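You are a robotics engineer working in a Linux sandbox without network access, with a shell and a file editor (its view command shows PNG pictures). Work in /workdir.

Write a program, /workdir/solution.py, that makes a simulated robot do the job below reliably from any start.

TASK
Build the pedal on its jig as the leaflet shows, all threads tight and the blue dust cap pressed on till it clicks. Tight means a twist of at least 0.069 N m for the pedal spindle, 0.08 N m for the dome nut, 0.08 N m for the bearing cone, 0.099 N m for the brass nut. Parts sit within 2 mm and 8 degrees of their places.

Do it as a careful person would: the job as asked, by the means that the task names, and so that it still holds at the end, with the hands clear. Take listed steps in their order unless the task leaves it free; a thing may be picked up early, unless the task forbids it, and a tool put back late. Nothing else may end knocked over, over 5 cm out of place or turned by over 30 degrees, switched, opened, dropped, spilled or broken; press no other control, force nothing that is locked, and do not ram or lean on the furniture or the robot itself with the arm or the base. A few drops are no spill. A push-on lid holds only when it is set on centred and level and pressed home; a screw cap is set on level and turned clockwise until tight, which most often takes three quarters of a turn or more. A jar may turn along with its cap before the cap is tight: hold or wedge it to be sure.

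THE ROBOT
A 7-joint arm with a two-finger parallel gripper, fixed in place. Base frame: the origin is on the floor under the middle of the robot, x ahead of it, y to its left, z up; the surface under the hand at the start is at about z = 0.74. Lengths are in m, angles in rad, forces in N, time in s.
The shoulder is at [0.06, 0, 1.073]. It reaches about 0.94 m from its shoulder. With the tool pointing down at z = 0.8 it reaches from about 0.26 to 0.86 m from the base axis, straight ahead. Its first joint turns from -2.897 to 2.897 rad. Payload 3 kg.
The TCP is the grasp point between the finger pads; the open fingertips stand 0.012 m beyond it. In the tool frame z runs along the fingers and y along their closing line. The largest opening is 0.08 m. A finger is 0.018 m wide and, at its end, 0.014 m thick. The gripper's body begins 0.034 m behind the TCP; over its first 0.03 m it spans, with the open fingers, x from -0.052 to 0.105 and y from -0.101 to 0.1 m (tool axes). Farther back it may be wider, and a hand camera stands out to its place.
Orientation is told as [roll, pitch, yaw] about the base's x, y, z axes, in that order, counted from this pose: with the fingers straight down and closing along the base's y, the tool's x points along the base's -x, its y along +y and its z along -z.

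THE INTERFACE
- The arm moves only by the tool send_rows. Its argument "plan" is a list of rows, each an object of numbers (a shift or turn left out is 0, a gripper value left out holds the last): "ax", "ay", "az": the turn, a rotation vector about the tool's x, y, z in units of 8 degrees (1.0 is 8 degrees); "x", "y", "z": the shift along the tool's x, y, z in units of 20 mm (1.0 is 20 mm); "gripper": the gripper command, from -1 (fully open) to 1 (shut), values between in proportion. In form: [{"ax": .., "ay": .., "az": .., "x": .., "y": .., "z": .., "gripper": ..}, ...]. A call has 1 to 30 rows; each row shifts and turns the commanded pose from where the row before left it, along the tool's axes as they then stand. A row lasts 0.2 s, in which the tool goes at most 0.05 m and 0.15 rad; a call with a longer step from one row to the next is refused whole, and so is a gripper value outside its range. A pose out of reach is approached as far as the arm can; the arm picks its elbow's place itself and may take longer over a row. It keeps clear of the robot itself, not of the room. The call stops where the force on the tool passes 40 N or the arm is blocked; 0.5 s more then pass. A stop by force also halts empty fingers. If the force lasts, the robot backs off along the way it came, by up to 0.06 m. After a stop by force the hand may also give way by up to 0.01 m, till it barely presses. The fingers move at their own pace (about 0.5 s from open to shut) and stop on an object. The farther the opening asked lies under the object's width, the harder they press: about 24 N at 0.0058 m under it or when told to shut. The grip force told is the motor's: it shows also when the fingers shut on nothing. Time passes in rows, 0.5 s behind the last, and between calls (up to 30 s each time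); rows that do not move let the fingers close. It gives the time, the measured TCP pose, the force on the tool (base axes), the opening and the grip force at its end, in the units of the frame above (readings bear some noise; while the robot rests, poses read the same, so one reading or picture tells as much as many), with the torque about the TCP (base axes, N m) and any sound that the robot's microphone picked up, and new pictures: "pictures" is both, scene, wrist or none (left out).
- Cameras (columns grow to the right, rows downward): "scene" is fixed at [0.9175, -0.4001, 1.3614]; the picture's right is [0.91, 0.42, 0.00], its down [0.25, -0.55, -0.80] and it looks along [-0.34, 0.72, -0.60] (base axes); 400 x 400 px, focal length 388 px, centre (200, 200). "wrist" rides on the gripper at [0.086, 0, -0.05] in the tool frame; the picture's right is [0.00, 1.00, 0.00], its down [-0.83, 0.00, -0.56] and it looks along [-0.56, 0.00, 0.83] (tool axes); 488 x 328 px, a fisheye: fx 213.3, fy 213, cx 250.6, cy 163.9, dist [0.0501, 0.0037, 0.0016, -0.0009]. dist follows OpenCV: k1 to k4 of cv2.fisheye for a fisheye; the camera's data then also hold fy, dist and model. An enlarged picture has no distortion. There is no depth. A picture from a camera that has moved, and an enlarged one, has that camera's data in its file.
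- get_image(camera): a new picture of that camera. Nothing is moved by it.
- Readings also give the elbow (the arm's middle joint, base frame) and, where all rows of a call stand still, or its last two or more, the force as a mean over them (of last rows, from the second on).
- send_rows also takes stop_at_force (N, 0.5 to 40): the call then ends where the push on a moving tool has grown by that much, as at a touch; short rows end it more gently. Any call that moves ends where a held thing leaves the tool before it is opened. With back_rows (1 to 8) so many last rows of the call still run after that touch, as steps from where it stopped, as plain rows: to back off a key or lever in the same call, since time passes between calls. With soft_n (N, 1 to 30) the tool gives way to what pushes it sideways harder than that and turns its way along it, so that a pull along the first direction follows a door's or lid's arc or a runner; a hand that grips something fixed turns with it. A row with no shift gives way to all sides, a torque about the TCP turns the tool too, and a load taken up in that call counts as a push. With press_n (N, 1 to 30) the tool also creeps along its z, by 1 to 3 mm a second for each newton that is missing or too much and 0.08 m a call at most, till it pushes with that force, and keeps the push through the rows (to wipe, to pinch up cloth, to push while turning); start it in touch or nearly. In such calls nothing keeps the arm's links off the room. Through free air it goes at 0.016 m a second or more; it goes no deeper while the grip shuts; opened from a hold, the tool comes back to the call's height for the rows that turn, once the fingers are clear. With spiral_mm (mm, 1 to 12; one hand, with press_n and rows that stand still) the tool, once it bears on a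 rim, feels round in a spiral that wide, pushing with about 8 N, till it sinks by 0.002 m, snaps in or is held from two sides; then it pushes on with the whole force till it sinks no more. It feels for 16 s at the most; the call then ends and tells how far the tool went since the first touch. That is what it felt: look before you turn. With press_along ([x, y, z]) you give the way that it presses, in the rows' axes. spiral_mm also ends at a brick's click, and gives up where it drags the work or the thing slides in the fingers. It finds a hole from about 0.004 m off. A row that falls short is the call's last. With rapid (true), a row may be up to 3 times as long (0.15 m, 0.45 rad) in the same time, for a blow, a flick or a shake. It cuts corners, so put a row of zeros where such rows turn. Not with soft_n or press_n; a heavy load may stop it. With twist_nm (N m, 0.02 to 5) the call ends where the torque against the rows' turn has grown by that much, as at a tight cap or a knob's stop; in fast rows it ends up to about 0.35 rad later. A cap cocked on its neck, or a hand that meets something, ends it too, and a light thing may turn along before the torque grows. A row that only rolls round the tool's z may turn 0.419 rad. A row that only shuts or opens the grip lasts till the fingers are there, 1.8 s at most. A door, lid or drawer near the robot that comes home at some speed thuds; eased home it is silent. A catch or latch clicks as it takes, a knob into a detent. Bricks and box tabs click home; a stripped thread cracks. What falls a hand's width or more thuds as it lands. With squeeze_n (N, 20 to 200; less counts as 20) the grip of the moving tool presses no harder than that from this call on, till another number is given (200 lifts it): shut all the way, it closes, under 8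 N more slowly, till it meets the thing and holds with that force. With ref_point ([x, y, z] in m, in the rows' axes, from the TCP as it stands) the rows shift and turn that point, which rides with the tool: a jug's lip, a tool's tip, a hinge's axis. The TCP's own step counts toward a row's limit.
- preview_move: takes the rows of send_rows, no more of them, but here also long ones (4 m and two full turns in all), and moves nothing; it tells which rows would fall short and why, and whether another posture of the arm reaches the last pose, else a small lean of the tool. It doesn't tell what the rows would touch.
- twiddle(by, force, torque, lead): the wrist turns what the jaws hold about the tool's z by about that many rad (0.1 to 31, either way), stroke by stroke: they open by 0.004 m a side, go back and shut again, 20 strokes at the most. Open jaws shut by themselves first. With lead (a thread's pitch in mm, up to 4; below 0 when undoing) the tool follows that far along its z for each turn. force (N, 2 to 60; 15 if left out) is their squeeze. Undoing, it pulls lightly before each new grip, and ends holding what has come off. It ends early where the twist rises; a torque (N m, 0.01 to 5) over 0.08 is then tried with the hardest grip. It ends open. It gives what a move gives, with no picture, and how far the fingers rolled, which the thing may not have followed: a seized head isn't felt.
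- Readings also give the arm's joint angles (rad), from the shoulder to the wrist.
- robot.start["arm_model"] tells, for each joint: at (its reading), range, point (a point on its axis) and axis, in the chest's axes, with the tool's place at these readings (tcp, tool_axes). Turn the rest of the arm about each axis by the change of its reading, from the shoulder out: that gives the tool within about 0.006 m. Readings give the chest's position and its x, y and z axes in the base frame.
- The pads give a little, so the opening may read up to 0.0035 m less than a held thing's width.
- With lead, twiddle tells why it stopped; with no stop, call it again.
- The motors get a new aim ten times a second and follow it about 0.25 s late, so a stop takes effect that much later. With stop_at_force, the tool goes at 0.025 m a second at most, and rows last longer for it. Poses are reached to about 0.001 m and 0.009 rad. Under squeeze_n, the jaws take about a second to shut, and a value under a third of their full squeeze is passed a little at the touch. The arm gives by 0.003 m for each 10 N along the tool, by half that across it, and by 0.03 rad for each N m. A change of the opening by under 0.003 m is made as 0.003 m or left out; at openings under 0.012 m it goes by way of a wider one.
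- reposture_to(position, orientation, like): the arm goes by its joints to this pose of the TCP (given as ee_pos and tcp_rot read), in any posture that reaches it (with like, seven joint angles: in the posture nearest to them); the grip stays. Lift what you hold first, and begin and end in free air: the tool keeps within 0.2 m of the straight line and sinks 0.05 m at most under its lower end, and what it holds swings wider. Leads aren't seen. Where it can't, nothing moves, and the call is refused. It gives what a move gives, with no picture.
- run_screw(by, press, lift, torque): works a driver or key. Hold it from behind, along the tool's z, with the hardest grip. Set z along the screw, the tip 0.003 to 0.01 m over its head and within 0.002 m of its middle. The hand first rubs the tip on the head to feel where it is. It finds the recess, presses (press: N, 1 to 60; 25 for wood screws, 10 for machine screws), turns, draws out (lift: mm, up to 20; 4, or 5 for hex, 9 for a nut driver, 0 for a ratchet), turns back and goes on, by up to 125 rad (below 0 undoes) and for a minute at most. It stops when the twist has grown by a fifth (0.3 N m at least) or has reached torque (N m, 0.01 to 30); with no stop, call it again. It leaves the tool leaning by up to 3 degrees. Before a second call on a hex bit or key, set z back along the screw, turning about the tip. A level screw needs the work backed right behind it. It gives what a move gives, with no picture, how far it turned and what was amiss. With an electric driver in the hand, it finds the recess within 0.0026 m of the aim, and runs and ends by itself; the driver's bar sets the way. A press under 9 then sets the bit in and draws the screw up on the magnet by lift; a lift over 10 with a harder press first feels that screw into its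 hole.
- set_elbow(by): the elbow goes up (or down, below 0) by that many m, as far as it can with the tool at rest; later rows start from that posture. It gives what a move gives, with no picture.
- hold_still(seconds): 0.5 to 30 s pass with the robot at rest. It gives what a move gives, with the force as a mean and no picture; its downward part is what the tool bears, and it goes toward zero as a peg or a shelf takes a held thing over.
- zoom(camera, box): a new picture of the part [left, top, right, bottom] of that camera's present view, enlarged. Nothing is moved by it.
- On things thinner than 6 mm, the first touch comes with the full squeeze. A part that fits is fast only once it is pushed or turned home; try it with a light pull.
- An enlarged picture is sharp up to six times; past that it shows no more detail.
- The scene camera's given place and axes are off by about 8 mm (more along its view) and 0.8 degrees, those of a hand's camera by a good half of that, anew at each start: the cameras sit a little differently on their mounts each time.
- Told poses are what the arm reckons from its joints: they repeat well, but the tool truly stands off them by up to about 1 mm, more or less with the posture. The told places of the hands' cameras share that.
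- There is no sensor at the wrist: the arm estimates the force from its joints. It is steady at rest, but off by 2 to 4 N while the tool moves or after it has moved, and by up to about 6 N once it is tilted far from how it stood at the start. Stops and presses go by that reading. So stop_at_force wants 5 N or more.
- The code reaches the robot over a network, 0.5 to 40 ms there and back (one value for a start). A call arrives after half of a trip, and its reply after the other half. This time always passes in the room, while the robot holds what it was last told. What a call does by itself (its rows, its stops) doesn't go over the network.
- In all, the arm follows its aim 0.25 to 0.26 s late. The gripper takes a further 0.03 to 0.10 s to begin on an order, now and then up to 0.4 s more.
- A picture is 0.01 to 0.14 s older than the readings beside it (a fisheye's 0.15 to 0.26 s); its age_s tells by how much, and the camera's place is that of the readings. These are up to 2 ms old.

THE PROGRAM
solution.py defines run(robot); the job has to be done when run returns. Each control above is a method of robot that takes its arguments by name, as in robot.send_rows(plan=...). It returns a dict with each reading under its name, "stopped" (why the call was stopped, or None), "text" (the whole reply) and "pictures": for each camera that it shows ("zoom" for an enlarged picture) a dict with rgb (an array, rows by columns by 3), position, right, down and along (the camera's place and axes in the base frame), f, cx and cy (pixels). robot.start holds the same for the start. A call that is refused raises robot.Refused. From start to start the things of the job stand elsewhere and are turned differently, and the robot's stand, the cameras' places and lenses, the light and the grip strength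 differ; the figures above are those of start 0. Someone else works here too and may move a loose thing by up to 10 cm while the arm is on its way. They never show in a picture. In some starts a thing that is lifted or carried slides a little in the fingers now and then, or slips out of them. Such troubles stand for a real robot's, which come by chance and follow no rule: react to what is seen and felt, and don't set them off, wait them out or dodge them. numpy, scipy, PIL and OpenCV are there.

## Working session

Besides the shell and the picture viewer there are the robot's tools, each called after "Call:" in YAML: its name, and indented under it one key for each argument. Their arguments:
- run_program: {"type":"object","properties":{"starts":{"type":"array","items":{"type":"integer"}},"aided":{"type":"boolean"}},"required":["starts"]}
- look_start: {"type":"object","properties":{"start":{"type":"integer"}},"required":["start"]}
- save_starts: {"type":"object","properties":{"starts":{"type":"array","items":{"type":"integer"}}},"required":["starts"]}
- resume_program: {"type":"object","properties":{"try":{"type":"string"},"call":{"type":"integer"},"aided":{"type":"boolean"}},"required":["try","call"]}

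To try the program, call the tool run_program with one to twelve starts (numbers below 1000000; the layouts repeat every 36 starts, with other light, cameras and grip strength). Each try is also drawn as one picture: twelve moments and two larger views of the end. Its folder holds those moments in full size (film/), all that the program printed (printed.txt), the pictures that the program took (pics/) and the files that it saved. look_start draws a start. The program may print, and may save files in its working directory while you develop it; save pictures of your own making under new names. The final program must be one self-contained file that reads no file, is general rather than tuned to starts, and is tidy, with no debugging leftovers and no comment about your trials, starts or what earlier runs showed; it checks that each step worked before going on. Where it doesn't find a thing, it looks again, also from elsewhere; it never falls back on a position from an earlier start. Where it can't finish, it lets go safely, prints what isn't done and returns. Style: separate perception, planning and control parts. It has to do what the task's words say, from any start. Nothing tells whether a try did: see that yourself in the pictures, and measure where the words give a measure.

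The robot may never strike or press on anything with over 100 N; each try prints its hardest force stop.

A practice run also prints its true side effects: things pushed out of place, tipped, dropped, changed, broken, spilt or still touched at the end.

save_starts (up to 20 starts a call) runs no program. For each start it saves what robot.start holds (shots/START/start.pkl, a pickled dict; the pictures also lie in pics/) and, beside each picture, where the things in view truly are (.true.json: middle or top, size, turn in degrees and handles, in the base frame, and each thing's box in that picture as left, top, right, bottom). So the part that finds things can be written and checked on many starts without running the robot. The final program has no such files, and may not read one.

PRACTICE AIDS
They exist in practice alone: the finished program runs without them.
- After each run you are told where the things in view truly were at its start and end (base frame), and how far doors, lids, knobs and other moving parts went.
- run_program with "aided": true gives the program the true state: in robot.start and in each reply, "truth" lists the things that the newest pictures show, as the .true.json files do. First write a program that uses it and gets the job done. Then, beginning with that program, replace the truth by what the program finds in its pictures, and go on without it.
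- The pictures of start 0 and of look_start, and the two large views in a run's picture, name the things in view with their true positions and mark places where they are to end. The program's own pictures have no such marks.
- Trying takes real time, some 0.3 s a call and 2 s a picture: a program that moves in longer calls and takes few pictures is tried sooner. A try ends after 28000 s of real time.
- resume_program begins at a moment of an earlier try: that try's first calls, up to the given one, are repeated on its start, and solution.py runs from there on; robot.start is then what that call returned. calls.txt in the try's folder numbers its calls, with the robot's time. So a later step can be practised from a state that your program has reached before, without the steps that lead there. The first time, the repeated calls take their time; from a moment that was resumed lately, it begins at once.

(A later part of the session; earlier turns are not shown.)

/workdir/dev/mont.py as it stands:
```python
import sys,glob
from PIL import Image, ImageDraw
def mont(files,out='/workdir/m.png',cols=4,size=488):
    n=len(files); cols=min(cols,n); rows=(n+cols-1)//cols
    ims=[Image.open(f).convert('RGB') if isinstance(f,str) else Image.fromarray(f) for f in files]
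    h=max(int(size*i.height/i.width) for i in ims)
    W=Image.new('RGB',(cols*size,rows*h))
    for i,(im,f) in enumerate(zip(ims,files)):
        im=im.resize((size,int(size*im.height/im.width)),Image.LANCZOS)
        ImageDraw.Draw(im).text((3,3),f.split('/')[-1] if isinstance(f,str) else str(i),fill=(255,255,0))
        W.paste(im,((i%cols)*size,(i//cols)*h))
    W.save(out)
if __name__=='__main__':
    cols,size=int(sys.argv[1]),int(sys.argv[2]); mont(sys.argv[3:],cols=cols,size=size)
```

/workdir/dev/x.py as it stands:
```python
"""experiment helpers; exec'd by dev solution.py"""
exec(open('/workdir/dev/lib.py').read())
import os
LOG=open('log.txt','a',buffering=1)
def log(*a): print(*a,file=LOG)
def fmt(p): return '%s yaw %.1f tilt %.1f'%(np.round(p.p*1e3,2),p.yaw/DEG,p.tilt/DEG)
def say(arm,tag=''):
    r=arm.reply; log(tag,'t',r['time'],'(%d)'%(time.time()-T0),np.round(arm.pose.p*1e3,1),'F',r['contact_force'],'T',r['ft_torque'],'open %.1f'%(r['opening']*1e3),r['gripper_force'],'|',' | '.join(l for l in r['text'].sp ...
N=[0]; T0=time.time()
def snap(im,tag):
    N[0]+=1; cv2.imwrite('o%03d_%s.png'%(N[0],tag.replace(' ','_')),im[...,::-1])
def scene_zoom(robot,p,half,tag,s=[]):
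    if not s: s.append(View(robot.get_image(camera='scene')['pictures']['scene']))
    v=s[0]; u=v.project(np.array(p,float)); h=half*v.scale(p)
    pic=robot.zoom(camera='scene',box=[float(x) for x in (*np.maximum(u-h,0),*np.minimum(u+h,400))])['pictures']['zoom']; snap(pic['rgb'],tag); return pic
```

```bash
cd /workdir && cat src/44_grasp.py
```

```text
@dataclass(eq=False)
class Grip:
    """One way in which the jaws can hold a kind of part."""

    hold: Pose          # the part in the tool's frame
    contact: np.ndarray     # the point of the part that lies between the pads
    width: float
    cost: float = 0


@dataclass
class Stop:
    """A place where the jaws open or shut, reached by a straight way down."""

    tool: Pose
    rise: float         # length of the way down
    opening: float
    joints: np.ndarray
    cost: float


@dataclass
class Plan:
    pose: Pose          # the part's pose as the grip takes it
    grip: Grip
    pick: Stop
    place: Stop

    @property
    def cost(self):
        return self.grip.cost + self.pick.cost + self.place.cost


# Points of the pad (tool's x and z, mm) that can take the contact, and what each costs.
PADS = ((0, 4, 0), (0, 8, 0.3), (4, 7.5, 0.9), (-4, 7.5, 0.9), (0, 10.5, 3), (5, 10.3, 4), (-5, 10.3, 4))
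# Gap between each open finger and the part, margin to other things, and what each costs.
ROOMS = ((1.8 * MM, 0.8 * MM, 2.5), (3 * MM, 1.6 * MM, 0.9), (5 * MM, 3.5 * MM, 0))
EASY, HARD = 6, 18  # costs of plans: up to the first no detour is sought, from the second on none is tried
HOVER = 9           # mm over its mate at which a part is lined up


@functools.cache
def grips(kind):
    found = []
    for i, (line, width, points) in enumerate(kind.pinches):
        down = X if line[2] else -Z
        base = np.column_stack([np.cross(line, down), line, down])
        for j, point in enumerate(np.array(points) * MM):
            sides = (0, 180) if point[:2].any() else (0,)
            for lean, side in itertools.product(range(-180, 180, 5), sides):
                R = base @ rot(lean * DEG * Y) @ rot(side * DEG * Z)
                for x, z, cost in PADS:
                    hold = Pose(point - R @ [x * MM, 0, z * MM], R).inv()
                    found.append(Grip(hold, point, width * MM, 1.5 * i + 0.5 * j + cost))
    return found


def lean_of(tool):
    return math.acos(np.clip(-tool.R[2, 2], -1, 1))


def wrist_cost(joints):
    """Prefers postures with the last joint near the middle of its range and the arm not at full stretch."""
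    return 0.08 * (joints[6] + 0.785) ** 2 + 0.15 * joints[2] ** 2 + 3 * max(0, 0.85 - joints[3])


class Planner:
    """Finds grips that suit both the place where a part lies and the place where it is to go."""

    def __init__(self, world, kinematics):
        self.world, self.kinematics = world, kinematics
        self.failures = []      # tool poses at which a grasp went wrong

    def space(self, without=()):
        return Space(self.world, self.kinematics, self.world.bodies(without))

    def fitting(self, part, step, limit=HARD, ignoring=()):
        """The best way to take a part straight to its step, or None."""
        space = self.space([part, *ignoring])
        return self.cheapest(space, part, self.lean_cost, lambda grip: self.install(space, part, grip, step), limit)

    def transfer(self, part, ignoring=()):
        """The best way to take a part to a roomy spot and leave it there more upright, or None."""
        space = self.space([part, *ignoring])
        spots = self.spots(part, space)
        plan = self.cheapest(space, part, lambda grip: self.landing(grip, part.kind)[0],
                             lambda grip: next(self.set_downs(space, part, grip, spots), None), 60)
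        if plan and self.world.settled(part, plan.place.tool @ plan.grip.hold).tilt > 45 * DEG:
            least = math.inf
            for stop in itertools.islice(self.set_downs(space, part, plan.grip, spots), 30):
                cost = self.prospect(space, part, self.world.settled(part, stop.tool @ plan.grip.hold))
                if cost + stop.cost < least:
                    plan.place, least = stop, cost + stop.cost
                if cost < 1:
                    break
        return plan

    def prospect(self, space, part, pose):
        """How much dearer than in the open it will be to turn the part up from that pose."""
        alone = Space(self.world, self.kinematics, [(part.shape, pose)])
        options = sorted(((cost + self.landing(grip, part.kind)[0], seen_as, grip)
                          for cost, seen_as, grip in self.candidates(part.kind, pose)), key=lambda option: option[0])
        feasible = (cost for cost, seen_as, grip in options[:15] if self.pick(space, alone, seen_as, grip))
        return next(feasible, options[0][0] + 10) - options[0][0]

    def obstacle(self, part, step=None):
        """Another loose part without which this one could be moved, or fitted with ease; or None."""
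        near = self.world.seat(step).p if step else part.centre
        others = [other for other in self.world.loose() if other is not part and other.pose is not None
                  and np.linalg.norm((other.centre - near)[:2]) < 0.16 and not self.world.on_peg(other)]
        for other in sorted(others, key=lambda other: np.linalg.norm(other.centre - near)):
            if self.fitting(part, step, EASY, [other]) if step else self.transfer(part, [other]):
                return other
        return None

    def awkward(self):
        """Rehearses the steps to come. Gives the stray parts that would be hard to take or in the way."""
        world = copy.copy(self.world)
        world.parts = [part if part in world.built else copy.copy(part) for part in world.parts]
        world.built = list(world.built)
        real, rehearsal, found = dict(zip(world.parts, self.world.parts)), Planner(world, self.kinematics), []
        for step in STEPS[len(world.built):]:
            part = world.part_for(step)
            if part.pose is not None and not world.on_peg(part) and not rehearsal.fitting(part, step, EASY):
                found.append(rehearsal.obstacle(part, step) or part)
                found[-1].pose = None
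            part.pose = world.seat(step)
            world.built.append(part)
        return [real[part] for part in found]

    def cheapest(self, space, part, least_cost, place, limit):
        """The best plan that costs less than the limit. `place` gives the stop where a grip ends."""
        alone = Space(self.world, self.kinematics, [(part.shape, part.pose)])
        place, best, patience = functools.cache(place), None, 20
        options = [(cost + least_cost(grip), pose, grip) for cost, pose, grip in self.candidates(part.kind, part.pose)]
        for bound, pose, grip in sorted(options, key=lambda option: option[0]):
            if bound > limit or patience == 0:
                break
            pick = self.pick(space, alone, pose, grip)
            if pick and place(grip):
                plan, patience = Plan(pose, grip, pick, place(grip)), patience - 1
                if plan.cost < limit:
                    best, limit = plan, plan.cost
        return best

    def candidates(self, kind, pose):
        """Grips of a part in that pose that keep the hand above the table, with their least costs."""
        if not kind.period:
            toward = pose.R[2] if 10 * DEG < pose.tilt < 170 * DEG else self.world.jig.pose.R[:, 0] @ pose.R
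            pose = pose @ Pose(R=rot(heading(toward) * Z))
        options = grips(kind)
        tools = [grip.hold.inv() for grip in options]
        Rs, ps = np.array([tool.R for tool in tools]), np.array([tool.p for tool in tools])
        outline = np.vstack([HAND.hull, FINGERS[1].hull, FINGERS[-1].hull])
        found = []
        for twin in kind.twins:
            seen_as = pose @ twin
            ups = seen_as.R[2] @ Rs
            lean, slant = np.arccos(np.clip(-ups[:, 2], -1, 1)), np.arcsin(np.clip(np.abs(ups[:, 1]), 0, 1))
            low = (ups @ outline.T).min(1) + seen_as(ps)[:, 2]
            for i in np.flatnonzero((lean < 66 * DEG) & (slant < 32 * DEG) & (low > self.world.level + 0.4 * MM)):
                found.append((options[i].cost + self.pick_cost(lean[i], slant[i]), seen_as, options[i]))
        return found

    @staticmethod
    def pick_cost(lean, slant):
        return (lean / (30 * DEG)) ** 2 + lean / (60 * DEG) + (slant / (15 * DEG)) ** 2

    @staticmethod
    def lean_cost(grip):
        lean = lean_of(grip.hold)
        return (lean / (25 * DEG)) ** 2 + lean / (30 * DEG) + 0.4 * (lean > DEG) if lean < 96 * DEG else math.inf

    @staticmethod
    def room(space, tools, width):
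        """The widest opening with which the hand fits at all the poses, and its cost; or None."""
        found = None
        for gap, margin, cost in ROOMS:
            opening = min(max(width + 2 * gap, 0.0125), 0.08)
            if not all(space.hand_fits(tool, opening, margin) for tool in tools):
                break
            found = opening, cost
        return found

    @staticmethod
    def shade(space, tool, points):
        """The share of the points that other things hide from the hand's camera."""
        return np.mean(hidden_from((tool @ CAMERA_MOUNT).p, points, space.bodies))

    def stop(self, space, tool, rise, width, cost, turned=()):
        """The stop at a tool pose, if the hand and the arm can get down to it."""
        above = [tool.shifted(height * MM * Z) for height in (0, 7, 15, 30, 50, 80, 120)]
        room = self.kinematics.within_reach(tool) and self.room(space, above + list(turned), width)
        if not room:
            return None
        top = tool.shifted(rise * Z)
        joints = space.posture(top)
        postures = joints is not None and self.kinematics.follow(joints, between(top, tool, 0.05, 1) + list(turned))
        if not postures or not space.arm_fits(postures[-1]):
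            return None
        return Stop(tool, rise, room[0], joints, cost + room[1] + max(map(wrist_cost, [joints] + postures[-1:])))

    def pick(self, space, alone, pose, grip):
        tool, (shape, _) = pose @ grip.hold.inv(), alone.bodies[0]
        if not (self.kinematics.within_reach(tool) and space.hand_fits(tool, grip.width + 3.6 * MM, 0.8 * MM)
                and alone.hand_fits(tool, grip.width + 1.4 * MM, 0.4 * MM)):
            return None
        rise = max(pose(shape.hull)[:, 2].max() - tool.p[2] + 0.022, 0.02)
        cost = self.pick_cost(lean_of(tool), math.asin(abs(tool.R[2, 1])))
        cost += sum(4 for failed in self.failures if np.dot(tool.gap(failed), (50, 3)) < 1)
        stop = self.stop(space, tool, rise, grip.width, cost)
        if stop is None or not all(alone.hand_fits(tool.shifted(s * rise * Z), stop.opening) for s in (0.25, 0.5, 0.75)):
            return None
        stop.cost += 3 * self.shade(space, tool.shifted(rise * Z), pose(shape.core[:12]))
        return stop

    def install(self, space, part, grip, step):
        """The best stop at which the hand can let a part go onto the pedal."""
        world = self.world
        heights = step.release + (step.seat - step.release) * steps(step.release - step.seat, 2.5)
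        seats = [world.seat(step, height) for height in heights]
        crowd = Space(world, self.kinematics, [body for body in world.bodies(world.fixed()) if body in space.bodies])
        if any(crowd.touches(part.shape, seat, 3 * MM) for seat in seats[::-3]):
            return None
        if step.thread:
            return self.first_stroke(space, step, grip)
        found = []
        for turn in part.kind.turns[::1 if part.kind.period else 2]:
            tools = [seat @ turn @ grip.hold.inv() for seat in seats]
            for gap, margin, _ in ROOMS:
                depth = len(list(itertools.takewhile(
                    lambda tool: space.hand_fits(tool, grip.width + 2 * gap, margin), tools)))
                if depth:
                    cost = 1.2 * (len(tools) - depth) / (len(tools) - 1) + 0.2 * abs(tools[0].R[:, 1] @ world.jig.pose.R[:, 0])
                    found.append((cost + self.lean_cost(grip), tools[depth - 1], (step.entry + HOVER - heights[depth - 1]) * MM))
        best = None
        for cost, tool, rise in sorted(found, key=lambda option: option[0]):
            stop = (best is None or cost < best.cost) and self.stop(space, tool, rise, grip.width, cost)
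            if stop:
                stop.cost += self.shade(space, tool, seats[-1](part.shape.core[:12]))
                best = stop if best is None or stop.cost < best.cost else best
        return best

    def first_stroke(self, space, step, grip):
        """The stop at which a held part meets its thread, with room to give it the first turn."""
        tool = self.world.seat(step, step.thread.bites) @ grip.hold.inv()
        for extra, middles in enumerate(((0, 180), (90, 270), (45, 135, 225, 315))):
            stop = self.stroke(space, step, tool, grip.width, middles)
            if stop:
                stop.cost += extra + self.lean_cost(grip)
                return stop
        return None

    def screwing(self, space, step):
        """The stop from which the later strokes on a thread begin, at their lowest."""
        tool = Pose(self.world.seat(step, step.thread.level(step.seat)).p, tool_axes(0))
        return self.stroke(space, step, tool, KINDS[step.part].pinches[0][1] * MM, (0, 180))

    def stroke(self, space, step, tool, width, middles):
        """The best stop for a stroke about the thread's axis that is centred on one of the headings."""
        axis, found = self.world.seat(step).p, []
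        for middle in middles:
            start = tool.turned((self.world.jig.pose.yaw + middle * DEG + SWEEP / 2 - facing(tool)) * Z, axis)
            turned = [start.turned(-share * SWEEP * Z, axis) for share in (0.25, 0.5, 0.75, 1)]
            found.append(self.stop(space, start, (step.entry + HOVER - step.thread.bites) * MM, width, 0, turned))
        return min(filter(None, found), key=lambda stop: stop.cost, default=None)

    def pressing(self, space, step):
        """The stop at which the shut fingertips rest on top of a part that is in its seat."""
        top = self.world.seat(step).p + (KINDS[step.part].shape.high[2] + TIPS) * Z
        found = [self.stop(space, Pose(top, tool_axes(yaw * DEG)), 0.02, 0, 0) for yaw in range(0, 360, 45)]
        return min(filter(None, found), key=lambda stop: stop.cost, default=None)

    @staticmethod
    @functools.cache
    def landing(grip, kind):
        """The cost, the hand's lean and the TCP's height for setting a part down as upright as can be."""
        size = kind.shape.high - kind.shape.low
        leans = np.arange(-55, 56, 5) * DEG
        ups = np.stack([-np.sin(leans), 0 * leans, -np.cos(leans)], 1)
        heights = -(ups @ grip.hold(kind.shape.hull).T).min(1)
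        clear = heights + np.minimum((ups @ HAND.hull.T).min(1) - 3 * MM, (ups @ FINGERS[1].hull.T).min(1) - 0.7 * MM) > 0
        best = math.inf, 0, 0
        for lean, up, height in zip(leans[clear], ups[clear] @ grip.hold.R, heights[clear]):
            rest = kind.nearest_rest(up)
            topple, on_end = math.acos(min(1, rest @ up)) / DEG, abs(rest[2]) > 0.9
            if topple < (6 if on_end and size[2] > 0.035 else 24) and not (on_end and size.min() < 0.22 * size[2]):
                tilt = 1 - (abs(rest[2]) if kind.reversible else rest[2])
                best = min(best, (14 * tilt + 0.15 * topple + (lean / (30 * DEG)) ** 2, lean, height))
        return best

    def spots(self, part, space):
        """Bare places on the table within easy reach, roomiest first."""
        world, points = self.world, self.world.jig.pose(0.02 * lattice(19, 15, 0))
        edge = np.array([cv2.pointPolygonTest(np.float32(world.table[:, :2]), point[:2], True) for point in points])
        gap = cKDTree(space.cloud[:, :2]).query(points[:, :2])[0] - part.shape.radius / 2
        tall = cKDTree(space.cloud[space.heights > world.level + 0.04, :2]).query(points[:, :2])[0]
        reach = np.linalg.norm((points - self.kinematics.shoulder)[:, :2], axis=1)
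        from_jig = np.linalg.norm(points - world.jig.pose.p, axis=1)
        merit = np.minimum(gap, 0.05) + 0.5 * np.minimum(tall, 0.11) + 0.4 * np.minimum(edge, 0.09) - 0.03 * from_jig \
            - 0.4 * np.maximum(np.abs(reach - 0.57) - 0.1, 0)
        merit[(edge < 0.045) | (gap < 0.02) | (from_jig < 0.1) | (reach > 0.76)] = -np.inf
        found = []
        while len(found) < 6 and merit.max() > -np.inf:
            found.append(points[merit.argmax()])
            merit[np.linalg.norm(points - found[-1], axis=1) < 0.045] = -np.inf
        return found

    def set_downs(self, space, part, grip, spots):
        """The stops at which the hand can leave a part on the table, spot by spot, the better ones first."""
        cost, lean, height = self.landing(grip, part.kind)
        for rank, spot in enumerate(spots if cost < math.inf else []):
            found = []
            for yaw in heading(spot - self.kinematics.shoulder) + np.arange(-180, 180, 30) * DEG:
                tool = Pose(spot + (height + 0.3 * MM) * Z, tool_axes(yaw, lean))
                tool = tool.shifted((spot - (tool @ grip.hold)(part.shape.centre)) * [1, 1, 0])
                found.append(self.stop(space, tool, 0.02, grip.width, cost + 0.3 * rank))
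            yield from sorted(filter(None, found), key=lambda stop: stop.cost)

    def station(self, space, eye, yaw, lean=0.0):
        """A tool pose and posture with the camera at a point, or as little nearer the robot as need be."""
        R = tool_axes(yaw, lean)
        inward = unit((self.kinematics.shoulder - eye) * [1, 1, 0])
        for shift in (0, 0.03, 0.06, -0.03, 0.1, -0.06, 0.15, -0.1, 0.2, -0.15):
            tool = Pose(eye + shift * inward - R @ CAMERA_MOUNT.p, R)
            joints = space.posture(tool) if space.hand_fits(tool, 0.08, 12 * MM) else None
            if joints is not None:
                return tool, joints
        return None

    def viewpoint(self, space, points, joints, other_eye=None):
        """A tool pose and posture for a clear, near look at the points, from another side than `other_eye`."""
        centre, top = points.mean(0), points[:, 2].max()
        options = []
        for yaw, (back, lean), height in itertools.product(
                np.arange(0, 360, 20) * DEG, ((0.01, 0), (0.06, 0), (0.06, 20), (0, -15)), (0.035, 0.07, 0.11, 0.16, 0.22)):
            tool = Pose([*(centre - back * along(yaw))[:2], top + height], tool_axes(yaw, lean * DEG))
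            sight = (tool @ CAMERA_MOUNT).p - centre
            cost = 14 * np.linalg.norm(sight) + abs(lean) / 40 + 3 * max(0, 0.6 - unit(sight)[2])
            if other_eye is not None:
                apart = math.acos(np.clip(unit(sight) @ unit(other_eye - centre), -1, 1))
                cost += 5 * max(0, 0.75 - apart) + 0.3 * apart
            options.append((cost, tool))
        best = math.inf, None
        for cost, tool in sorted(options, key=lambda option: option[0]):
            if cost < best[0] and self.kinematics.within_reach(tool) and space.hand_fits(tool, 0.08, 10 * MM):
                cost += 5 * self.shade(space, tool, points)
                posture = space.posture(tool) if cost < best[0] else None
                if posture is not None:
                    cost += 0.15 * abs(posture - joints).max() + 3 * max(0, 0.85 - posture[3])
                    best = min(best, (cost, (tool, posture)), key=lambda option: option[0])
        return best[1]
```

```bash
cd /workdir && free -m && cat /sys/fs/cgroup/memory.max 2>/dev/null; cat dev/trace.py dev/mk.sh; cd runs/024_start53 && python3 ../../dev/mont.py 4 380 o008*.jpg o009*.jpg o010*.jpg o013*.jpg o015*.jpg o016*.jpg o017*.jpg o018*.jpg; ls -la /workdir/m.png m.png
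```

```text
               total        used        free      shared  buff/cache   available
Mem:            3984         313        3723          13         144        3671
Swap:              0           0           0
# dev tracing by monkeypatch: log.txt, overlays o*.jpg, cases.pkl, state snapshots
def jf(w,p): 
    if p is None: return 'None'
    q=w.jig.pose.inv()@p if w.jig.pose else p
    return '(%.1f %.1f %.1f y%.1f t%.1f)'%(*(q.p*1e3),q.yaw/DEG,q.tilt/DEG)
ST={'calls':0,'t':0,'b':None}
def tlog(*a): log('%4d %3d'%(ST['t'],ST['calls']),*a)
def jpg(ims,tag):
    N[0]+=1; ims=[cv2.resize(i,(int(400*i.shape[1]/i.shape[0]),400),interpolation=cv2.INTER_AREA) for i in ims]
    cv2.imwrite('o%03d_%s.jpg'%(N[0],tag.replace(' ','_')),np.hstack(ims)[...,::-1],[1,85]); return N[0]
def ov(view,shape,pose,others=()):
    im=view.rgb.copy(); P,_=visible_contour(view,shape,pose,others)
    for u,v in view.project(pose(P)): cv2.circle(im,(int(round((u-.5)*16)),int(round((v-.5)*16))),10,(0,255,0),-1,cv2.LINE_AA,4)
    return im
def pk(x):
    if isinstance(x,Pose): return ('P',x.p,x.R)
    if isinstance(x,View): return ('V',{k:pk(v) for k,v in x.__dict__.items() if k not in('tone','colours','busy','hand','rgb')},cv2.imencode('.jpg',x.rgb,[1,97])[1])
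    if isinstance(x,list): return [pk(v) for v in x]
    return x
def wstate(w): return dict(level=w.level,table=w.table,poses=[pk(t.pose) for t in [w.jig,w.leaflet]+w.boards+w.parts],built=[w.parts.index(p) for p in w.built],cal=ST['b'].arm.calibration.values)
def case(kind,n,**kw):
    with open('cases.pkl','ab') as f: pickle.dump(dict(kind=kind,n=n,world=wstate(ST['b'].world),**{k:pk(v) for k,v in kw.items()}),f)
def wrapf(owner,name):
    def deco(f):
        old=owner[name] if isinstance(owner,dict) else getattr(owner,name)
        new=lambda *a,**k:f(old,*a,**k)
        if isinstance(owner,dict): owner[name]=new
        else: setattr(owner,name,new)
    return deco
G=globals()
STD=('time','ee_pos','tcp_rot','contact_force','ft_torque','opening','gripper_force','joint angles','elbow','chest position','chest axes',"joints allow a turn about the tool's z of",'stops so far','mean force')
class Spy:
    def __init__(s,r): s.r=r; s.start=r.start; s.Refused=r.Refused
    def __getattr__(s,n):
        def f(**k):
            ST['calls']+=1
            try: r=getattr(s.r,n)(**k)
            except s.Refused as e: tlog('REFUSED',n,e); raise
            ST['t']=r.get('time',ST['t'])
            if n in('send_rows','twiddle','reposture_to'):
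                x=[l[:110] for l in r['text'].split('\n') if l.split(':')[0] not in STD and l and not l.startswith('mean force') and not l.startswith('rows')]
                if r['stopped'] or n!='send_rows' or any('heard' in l for l in x): tlog('  *',n,'z%.1f'%((r['ee_pos'][2]-0.74)*1e3),'F',r['contact_force'],'o%.1f'%(r['opening']*1e3),' | '.join(x)[:230])
            return r
        return f
@wrapf(Trouble,'__init__')
def _(old,s,*a): old(s,*a); tlog('TROUBLE',*a)
@wrapf(G,'examine')
def _(old,w,part,views):
    p0=part.pose; t=time.process_time(); r=old(w,part,views); n=jpg([ov(v,part.shape,r[1],w.bodies([part])) for v in views],'look_'+part.name)
    case('examine',n,part=w.parts.index(part),views=views,out=r[1])
    tlog(' look #%d'%n,part.name,'s%.2f'%r[0],'flat' if r[2] else 'FREE',jf(w,r[1]),'moved %.1f'%(np.linalg.norm(r[1](part.shape.centre)-part.centre)*1e3),'%.1fs'%(time.process_time()-t)); return r
@wrapf(Scout,'confirm')
def _(old,s,part,views):
    p0=part.pose; oldp=G['polish']; got=[]
    G['polish']=lambda *a:got.append((a[3],oldp(*a))) or got[-1][1]
    try: return old(s,part,views)
    finally:
        G['polish']=oldp; w=s.world
        if got:
            vs,r=got[0]; n=jpg([ov(vs[-1],part.shape,r[1],w.bodies([part]))],'conf_'+part.name); case('confirm',n,part=w.parts.index(part),views=vs,before=p0,out=r[1])
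            tlog(' conf #%d'%n,'s%.2f'%r[0],'alone %.2f/%d'%likeness(part.kind,r[1],vs[-1:],w.bodies([part])),'flat' if r[2] else 'FREE',jf(w,r[1]),'d',np.round((r[1](part.shape.centre)-p0(part.shape.centre))*1e3,1))
@wrapf(G,'measure_hold')
def _(old,kind,hold,contact,views,others):
    h=old(kind,hold,contact,views,others); T=views[0].tool; w=ST['b'].world; n=jpg([ov(v,kind.shape,T@h,others) for v in views],'hold_'+ST['b'].hand.part.name)
    case('hold',n,part=w.parts.index(ST['b'].hand.part),views=views,hold=hold,contact=contact,out=h)
    tlog(' hold #%d'%n,'s%.2f'%edge_support(kind.shape,T@h,views,others)[0],'d',np.round((h(contact)-hold(contact))*1e3,2),np.round(rotvec(h.R@hold.R.T)/DEG,1),'o%.1f'%(views[0].opening*1e3)); return h
@wrapf(G,'measure_seat')
def _(old,w,step,view,others):
    r=old(w,step,view,others); s=w.seat(step,step.entry); m=w.mate(step); p=r@s.inv()@m.pose; n=jpg([ov(view,m.shape,p,others)],'seat_'+step.part)
    tlog(' seat #%d'%n,'s%.2f'%edge_support(m.shape,p,[view],others)[0],jf(w,r),'was',jf(w,s)); return r
@wrapf(G,'find_in_line')
def _(old,w,part,step,views,expected):
    t=time.process_time(); r=old(w,part,step,views,expected); n=jpg([ov(v,part.shape,r[1],w.bodies([part])) for v in views],'line_'+part.name)
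    case('line',n,part=w.parts.index(part),step=STEPS.index(step),views=views,expected=expected,out=r[1])
    tlog(' line #%d'%n,part.name,'s%.2f'%r[0],jf(w,r[1]),'exp %.1f'%expected,'%.1fs'%(time.process_time()-t)); return r
def pdesc(w,p):
    if p is None: return 'NONE'
    g=p.grip; f=lambda t:'f%d l%d'%(wrap(facing(t)-w.jig.pose.yaw)/DEG,np.sign(-t.R[2,0])*round(lean_of(t)/DEG))
    return 'c%.1f w%.0f pad%s pick %s o%.0f > %s z%.0f o%.0f'%(p.cost,g.width*1e3,np.round(g.hold(g.contact)[::2]*1e3).astype(int),f(p.pick.tool),p.pick.opening*1e3,f(p.place.tool),w.height(p.place.tool@g.hold),p.place.opening*1e3)
for _n in('fitting','transfer'):
    @wrapf(Planner,_n)
    def _(old,s,part,*a,_n=_n,**k):
        t=time.process_time(); r=old(s,part,*a,**k)
        if s is ST['b'].planner: tlog(' plan',_n,part.name,pdesc(s.world,r),'%.1fs'%(time.process_time()-t))
        return r
@wrapf(Planner,'awkward')
def _(old,s): r=old(s); tlog('awkward',[p.name for p in r]); return r
@wrapf(Arm,'align')
def _(old,s,T,pt):
    c=ST['calls']; r=old(s,T,pt); tlog(' align',ST['calls']-c,np.round((s.pose(pt)-T(pt))*1e3,1),'%.1fdeg'%(s.pose.gap(T)[1]/DEG)); return r
@wrapf(Hand,'take')
def _(old,s,part,grip,top):
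    old(s,part,grip,top); tlog(' took o%.1f/%.1f'%(s.arm.opening*1e3,grip.width*1e3),'off',np.round((s.grip.hold(grip.contact)-grip.hold(grip.contact))*1e3,1))
@wrapf(Hand,'release')
def _(old,s,o): tlog(' release',jf(s.world,s.arm.pose@s.grip.hold)); old(s,o)
@wrapf(G,'find_parts')
def _(old,w,views,parts):
    t=time.process_time(); parts=list(parts); old(w,views,parts)
    ims=[]
    for v in views:
        im=v.rgb
        for th in w.known(): 
            v2=copy.copy(v); v2.rgb=im; im=ov(v2,th.shape,th.pose)
        ims.append(im)
    N[0]+=1; cv2.imwrite('o%03d_survey.jpg'%N[0],np.hstack([cv2.resize(i,(i.shape[1]*800//i.shape[0],800),interpolation=cv2.INTER_AREA) for i in ims])[...,::-1]); case('survey',N[0],views=views)
    tlog('survey #%d'%N[0],'%.1fs'%(time.process_time()-t),'; '.join('%s %s'%(p.name,jf(w,p.pose)) for p in parts if not w.on_peg(p)))
@wrapf(Calibration,'solve')
def _(old,s,jig,a,b): r=old(s,jig,a,b); tlog('cal',len(a),'s%.2f'%edge_support(JIG.shape,r,a)[0],fmt(r),np.round(s.values*1e3,1)); return r
@wrapf(Builder,'perform')
def _(old,s,step):
    k=STEPS.index(step)
    if k>=LAST: raise SystemExit
    if not os.path.exists('s%d.pkl'%k): pickle.dump(dict(calls=ST['calls'],world=wstate(s.world),start={k:v for k,v in ST['start'].items() if k in('arm_model','pictures')}),open('s%d.pkl'%k,'wb'))
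    tlog('== STEP',k,step.part,'real %d cpu %d'%(time.time()-T0,time.process_time())); return old(s,step)
@wrapf(Builder,'__init__')
def _(old,s,r): ST['b']=s; old(s,r)
def unpk(x):
    if isinstance(x,tuple) and len(x)==3 and isinstance(x[0],str) and x[0]=='P': return Pose(x[1],x[2])
    if isinstance(x,tuple) and len(x)==3 and isinstance(x[0],str) and x[0]=='V':
        v=View.__new__(View); v.__dict__.update({k:unpk(y) for k,y in x[1].items()}); v.rgb=cv2.imdecode(x[2],1)
        back=v.pose.inv()@v.tool; v.hand=[(PALM,back)]+[(FINGERS[s],back@Pose(s*v.opening/2*Y)) for s in FINGERS]; return v
    if isinstance(x,list): return [unpk(y) for y in x]
    return x
def restore(w,d):
    w.level,w.table=d['level'],d['table']
    for t,p in zip([w.jig,w.leaflet]+w.boards+w.parts,d['poses']): t.pose=unpk(p)
    w.built=[w.parts[i] for i in d['built']]; return w
LAST=99; RESUME=None
@wrapf(G,'run')
def _(old,robot):
    if RESUME:
        d=pickle.load(open(RESUME,'rb')); ST['calls']=d['calls']
        for k,v in d['start'].items(): robot.start[k]=v
        def build(s):
            restore(s.world,d['world']); s.arm.calibration.values=d['world']['cal']; s.arm._read(robot.start)
            for step in STEPS[len(s.world.built):]: s.persist(functools.partial(s.perform,step),8)
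        Builder.build=build
    ST['start']=robot.start
    try: old(Spy(robot))
    except SystemExit: pass
    except Exception:
        import traceback; log(traceback.format_exc()); print('CRASH')
    import resource; tlog('END real %d cpu %d rss %d'%(time.time()-T0,time.process_time(),resource.getrusage(0).ru_maxrss/1000))
#!/bin/bash
# usage: mk.sh 'python line' -> dev solution.py (src + tracing)
cd /workdir
( cat src/*.py; echo; echo "import os,pickle,time,json"; echo "np.set_printoptions(precision=3,suppress=True,linewidth=200)"; sed -n '4,6p' dev/x.py; echo 'N=[0]; T0=time.time(); cv2.setNumThreads(1)'; cat dev/trace.py; echo "$1" ) > solution.py
python3 -m py_compile solution.py && python3 -m pyflakes solution.py 2>/dev/null | head
-rw-r--r-- 1 agent agent 1030832 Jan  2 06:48 /workdir/m.pngls: cannot access 'm.png': No such file or directory
```

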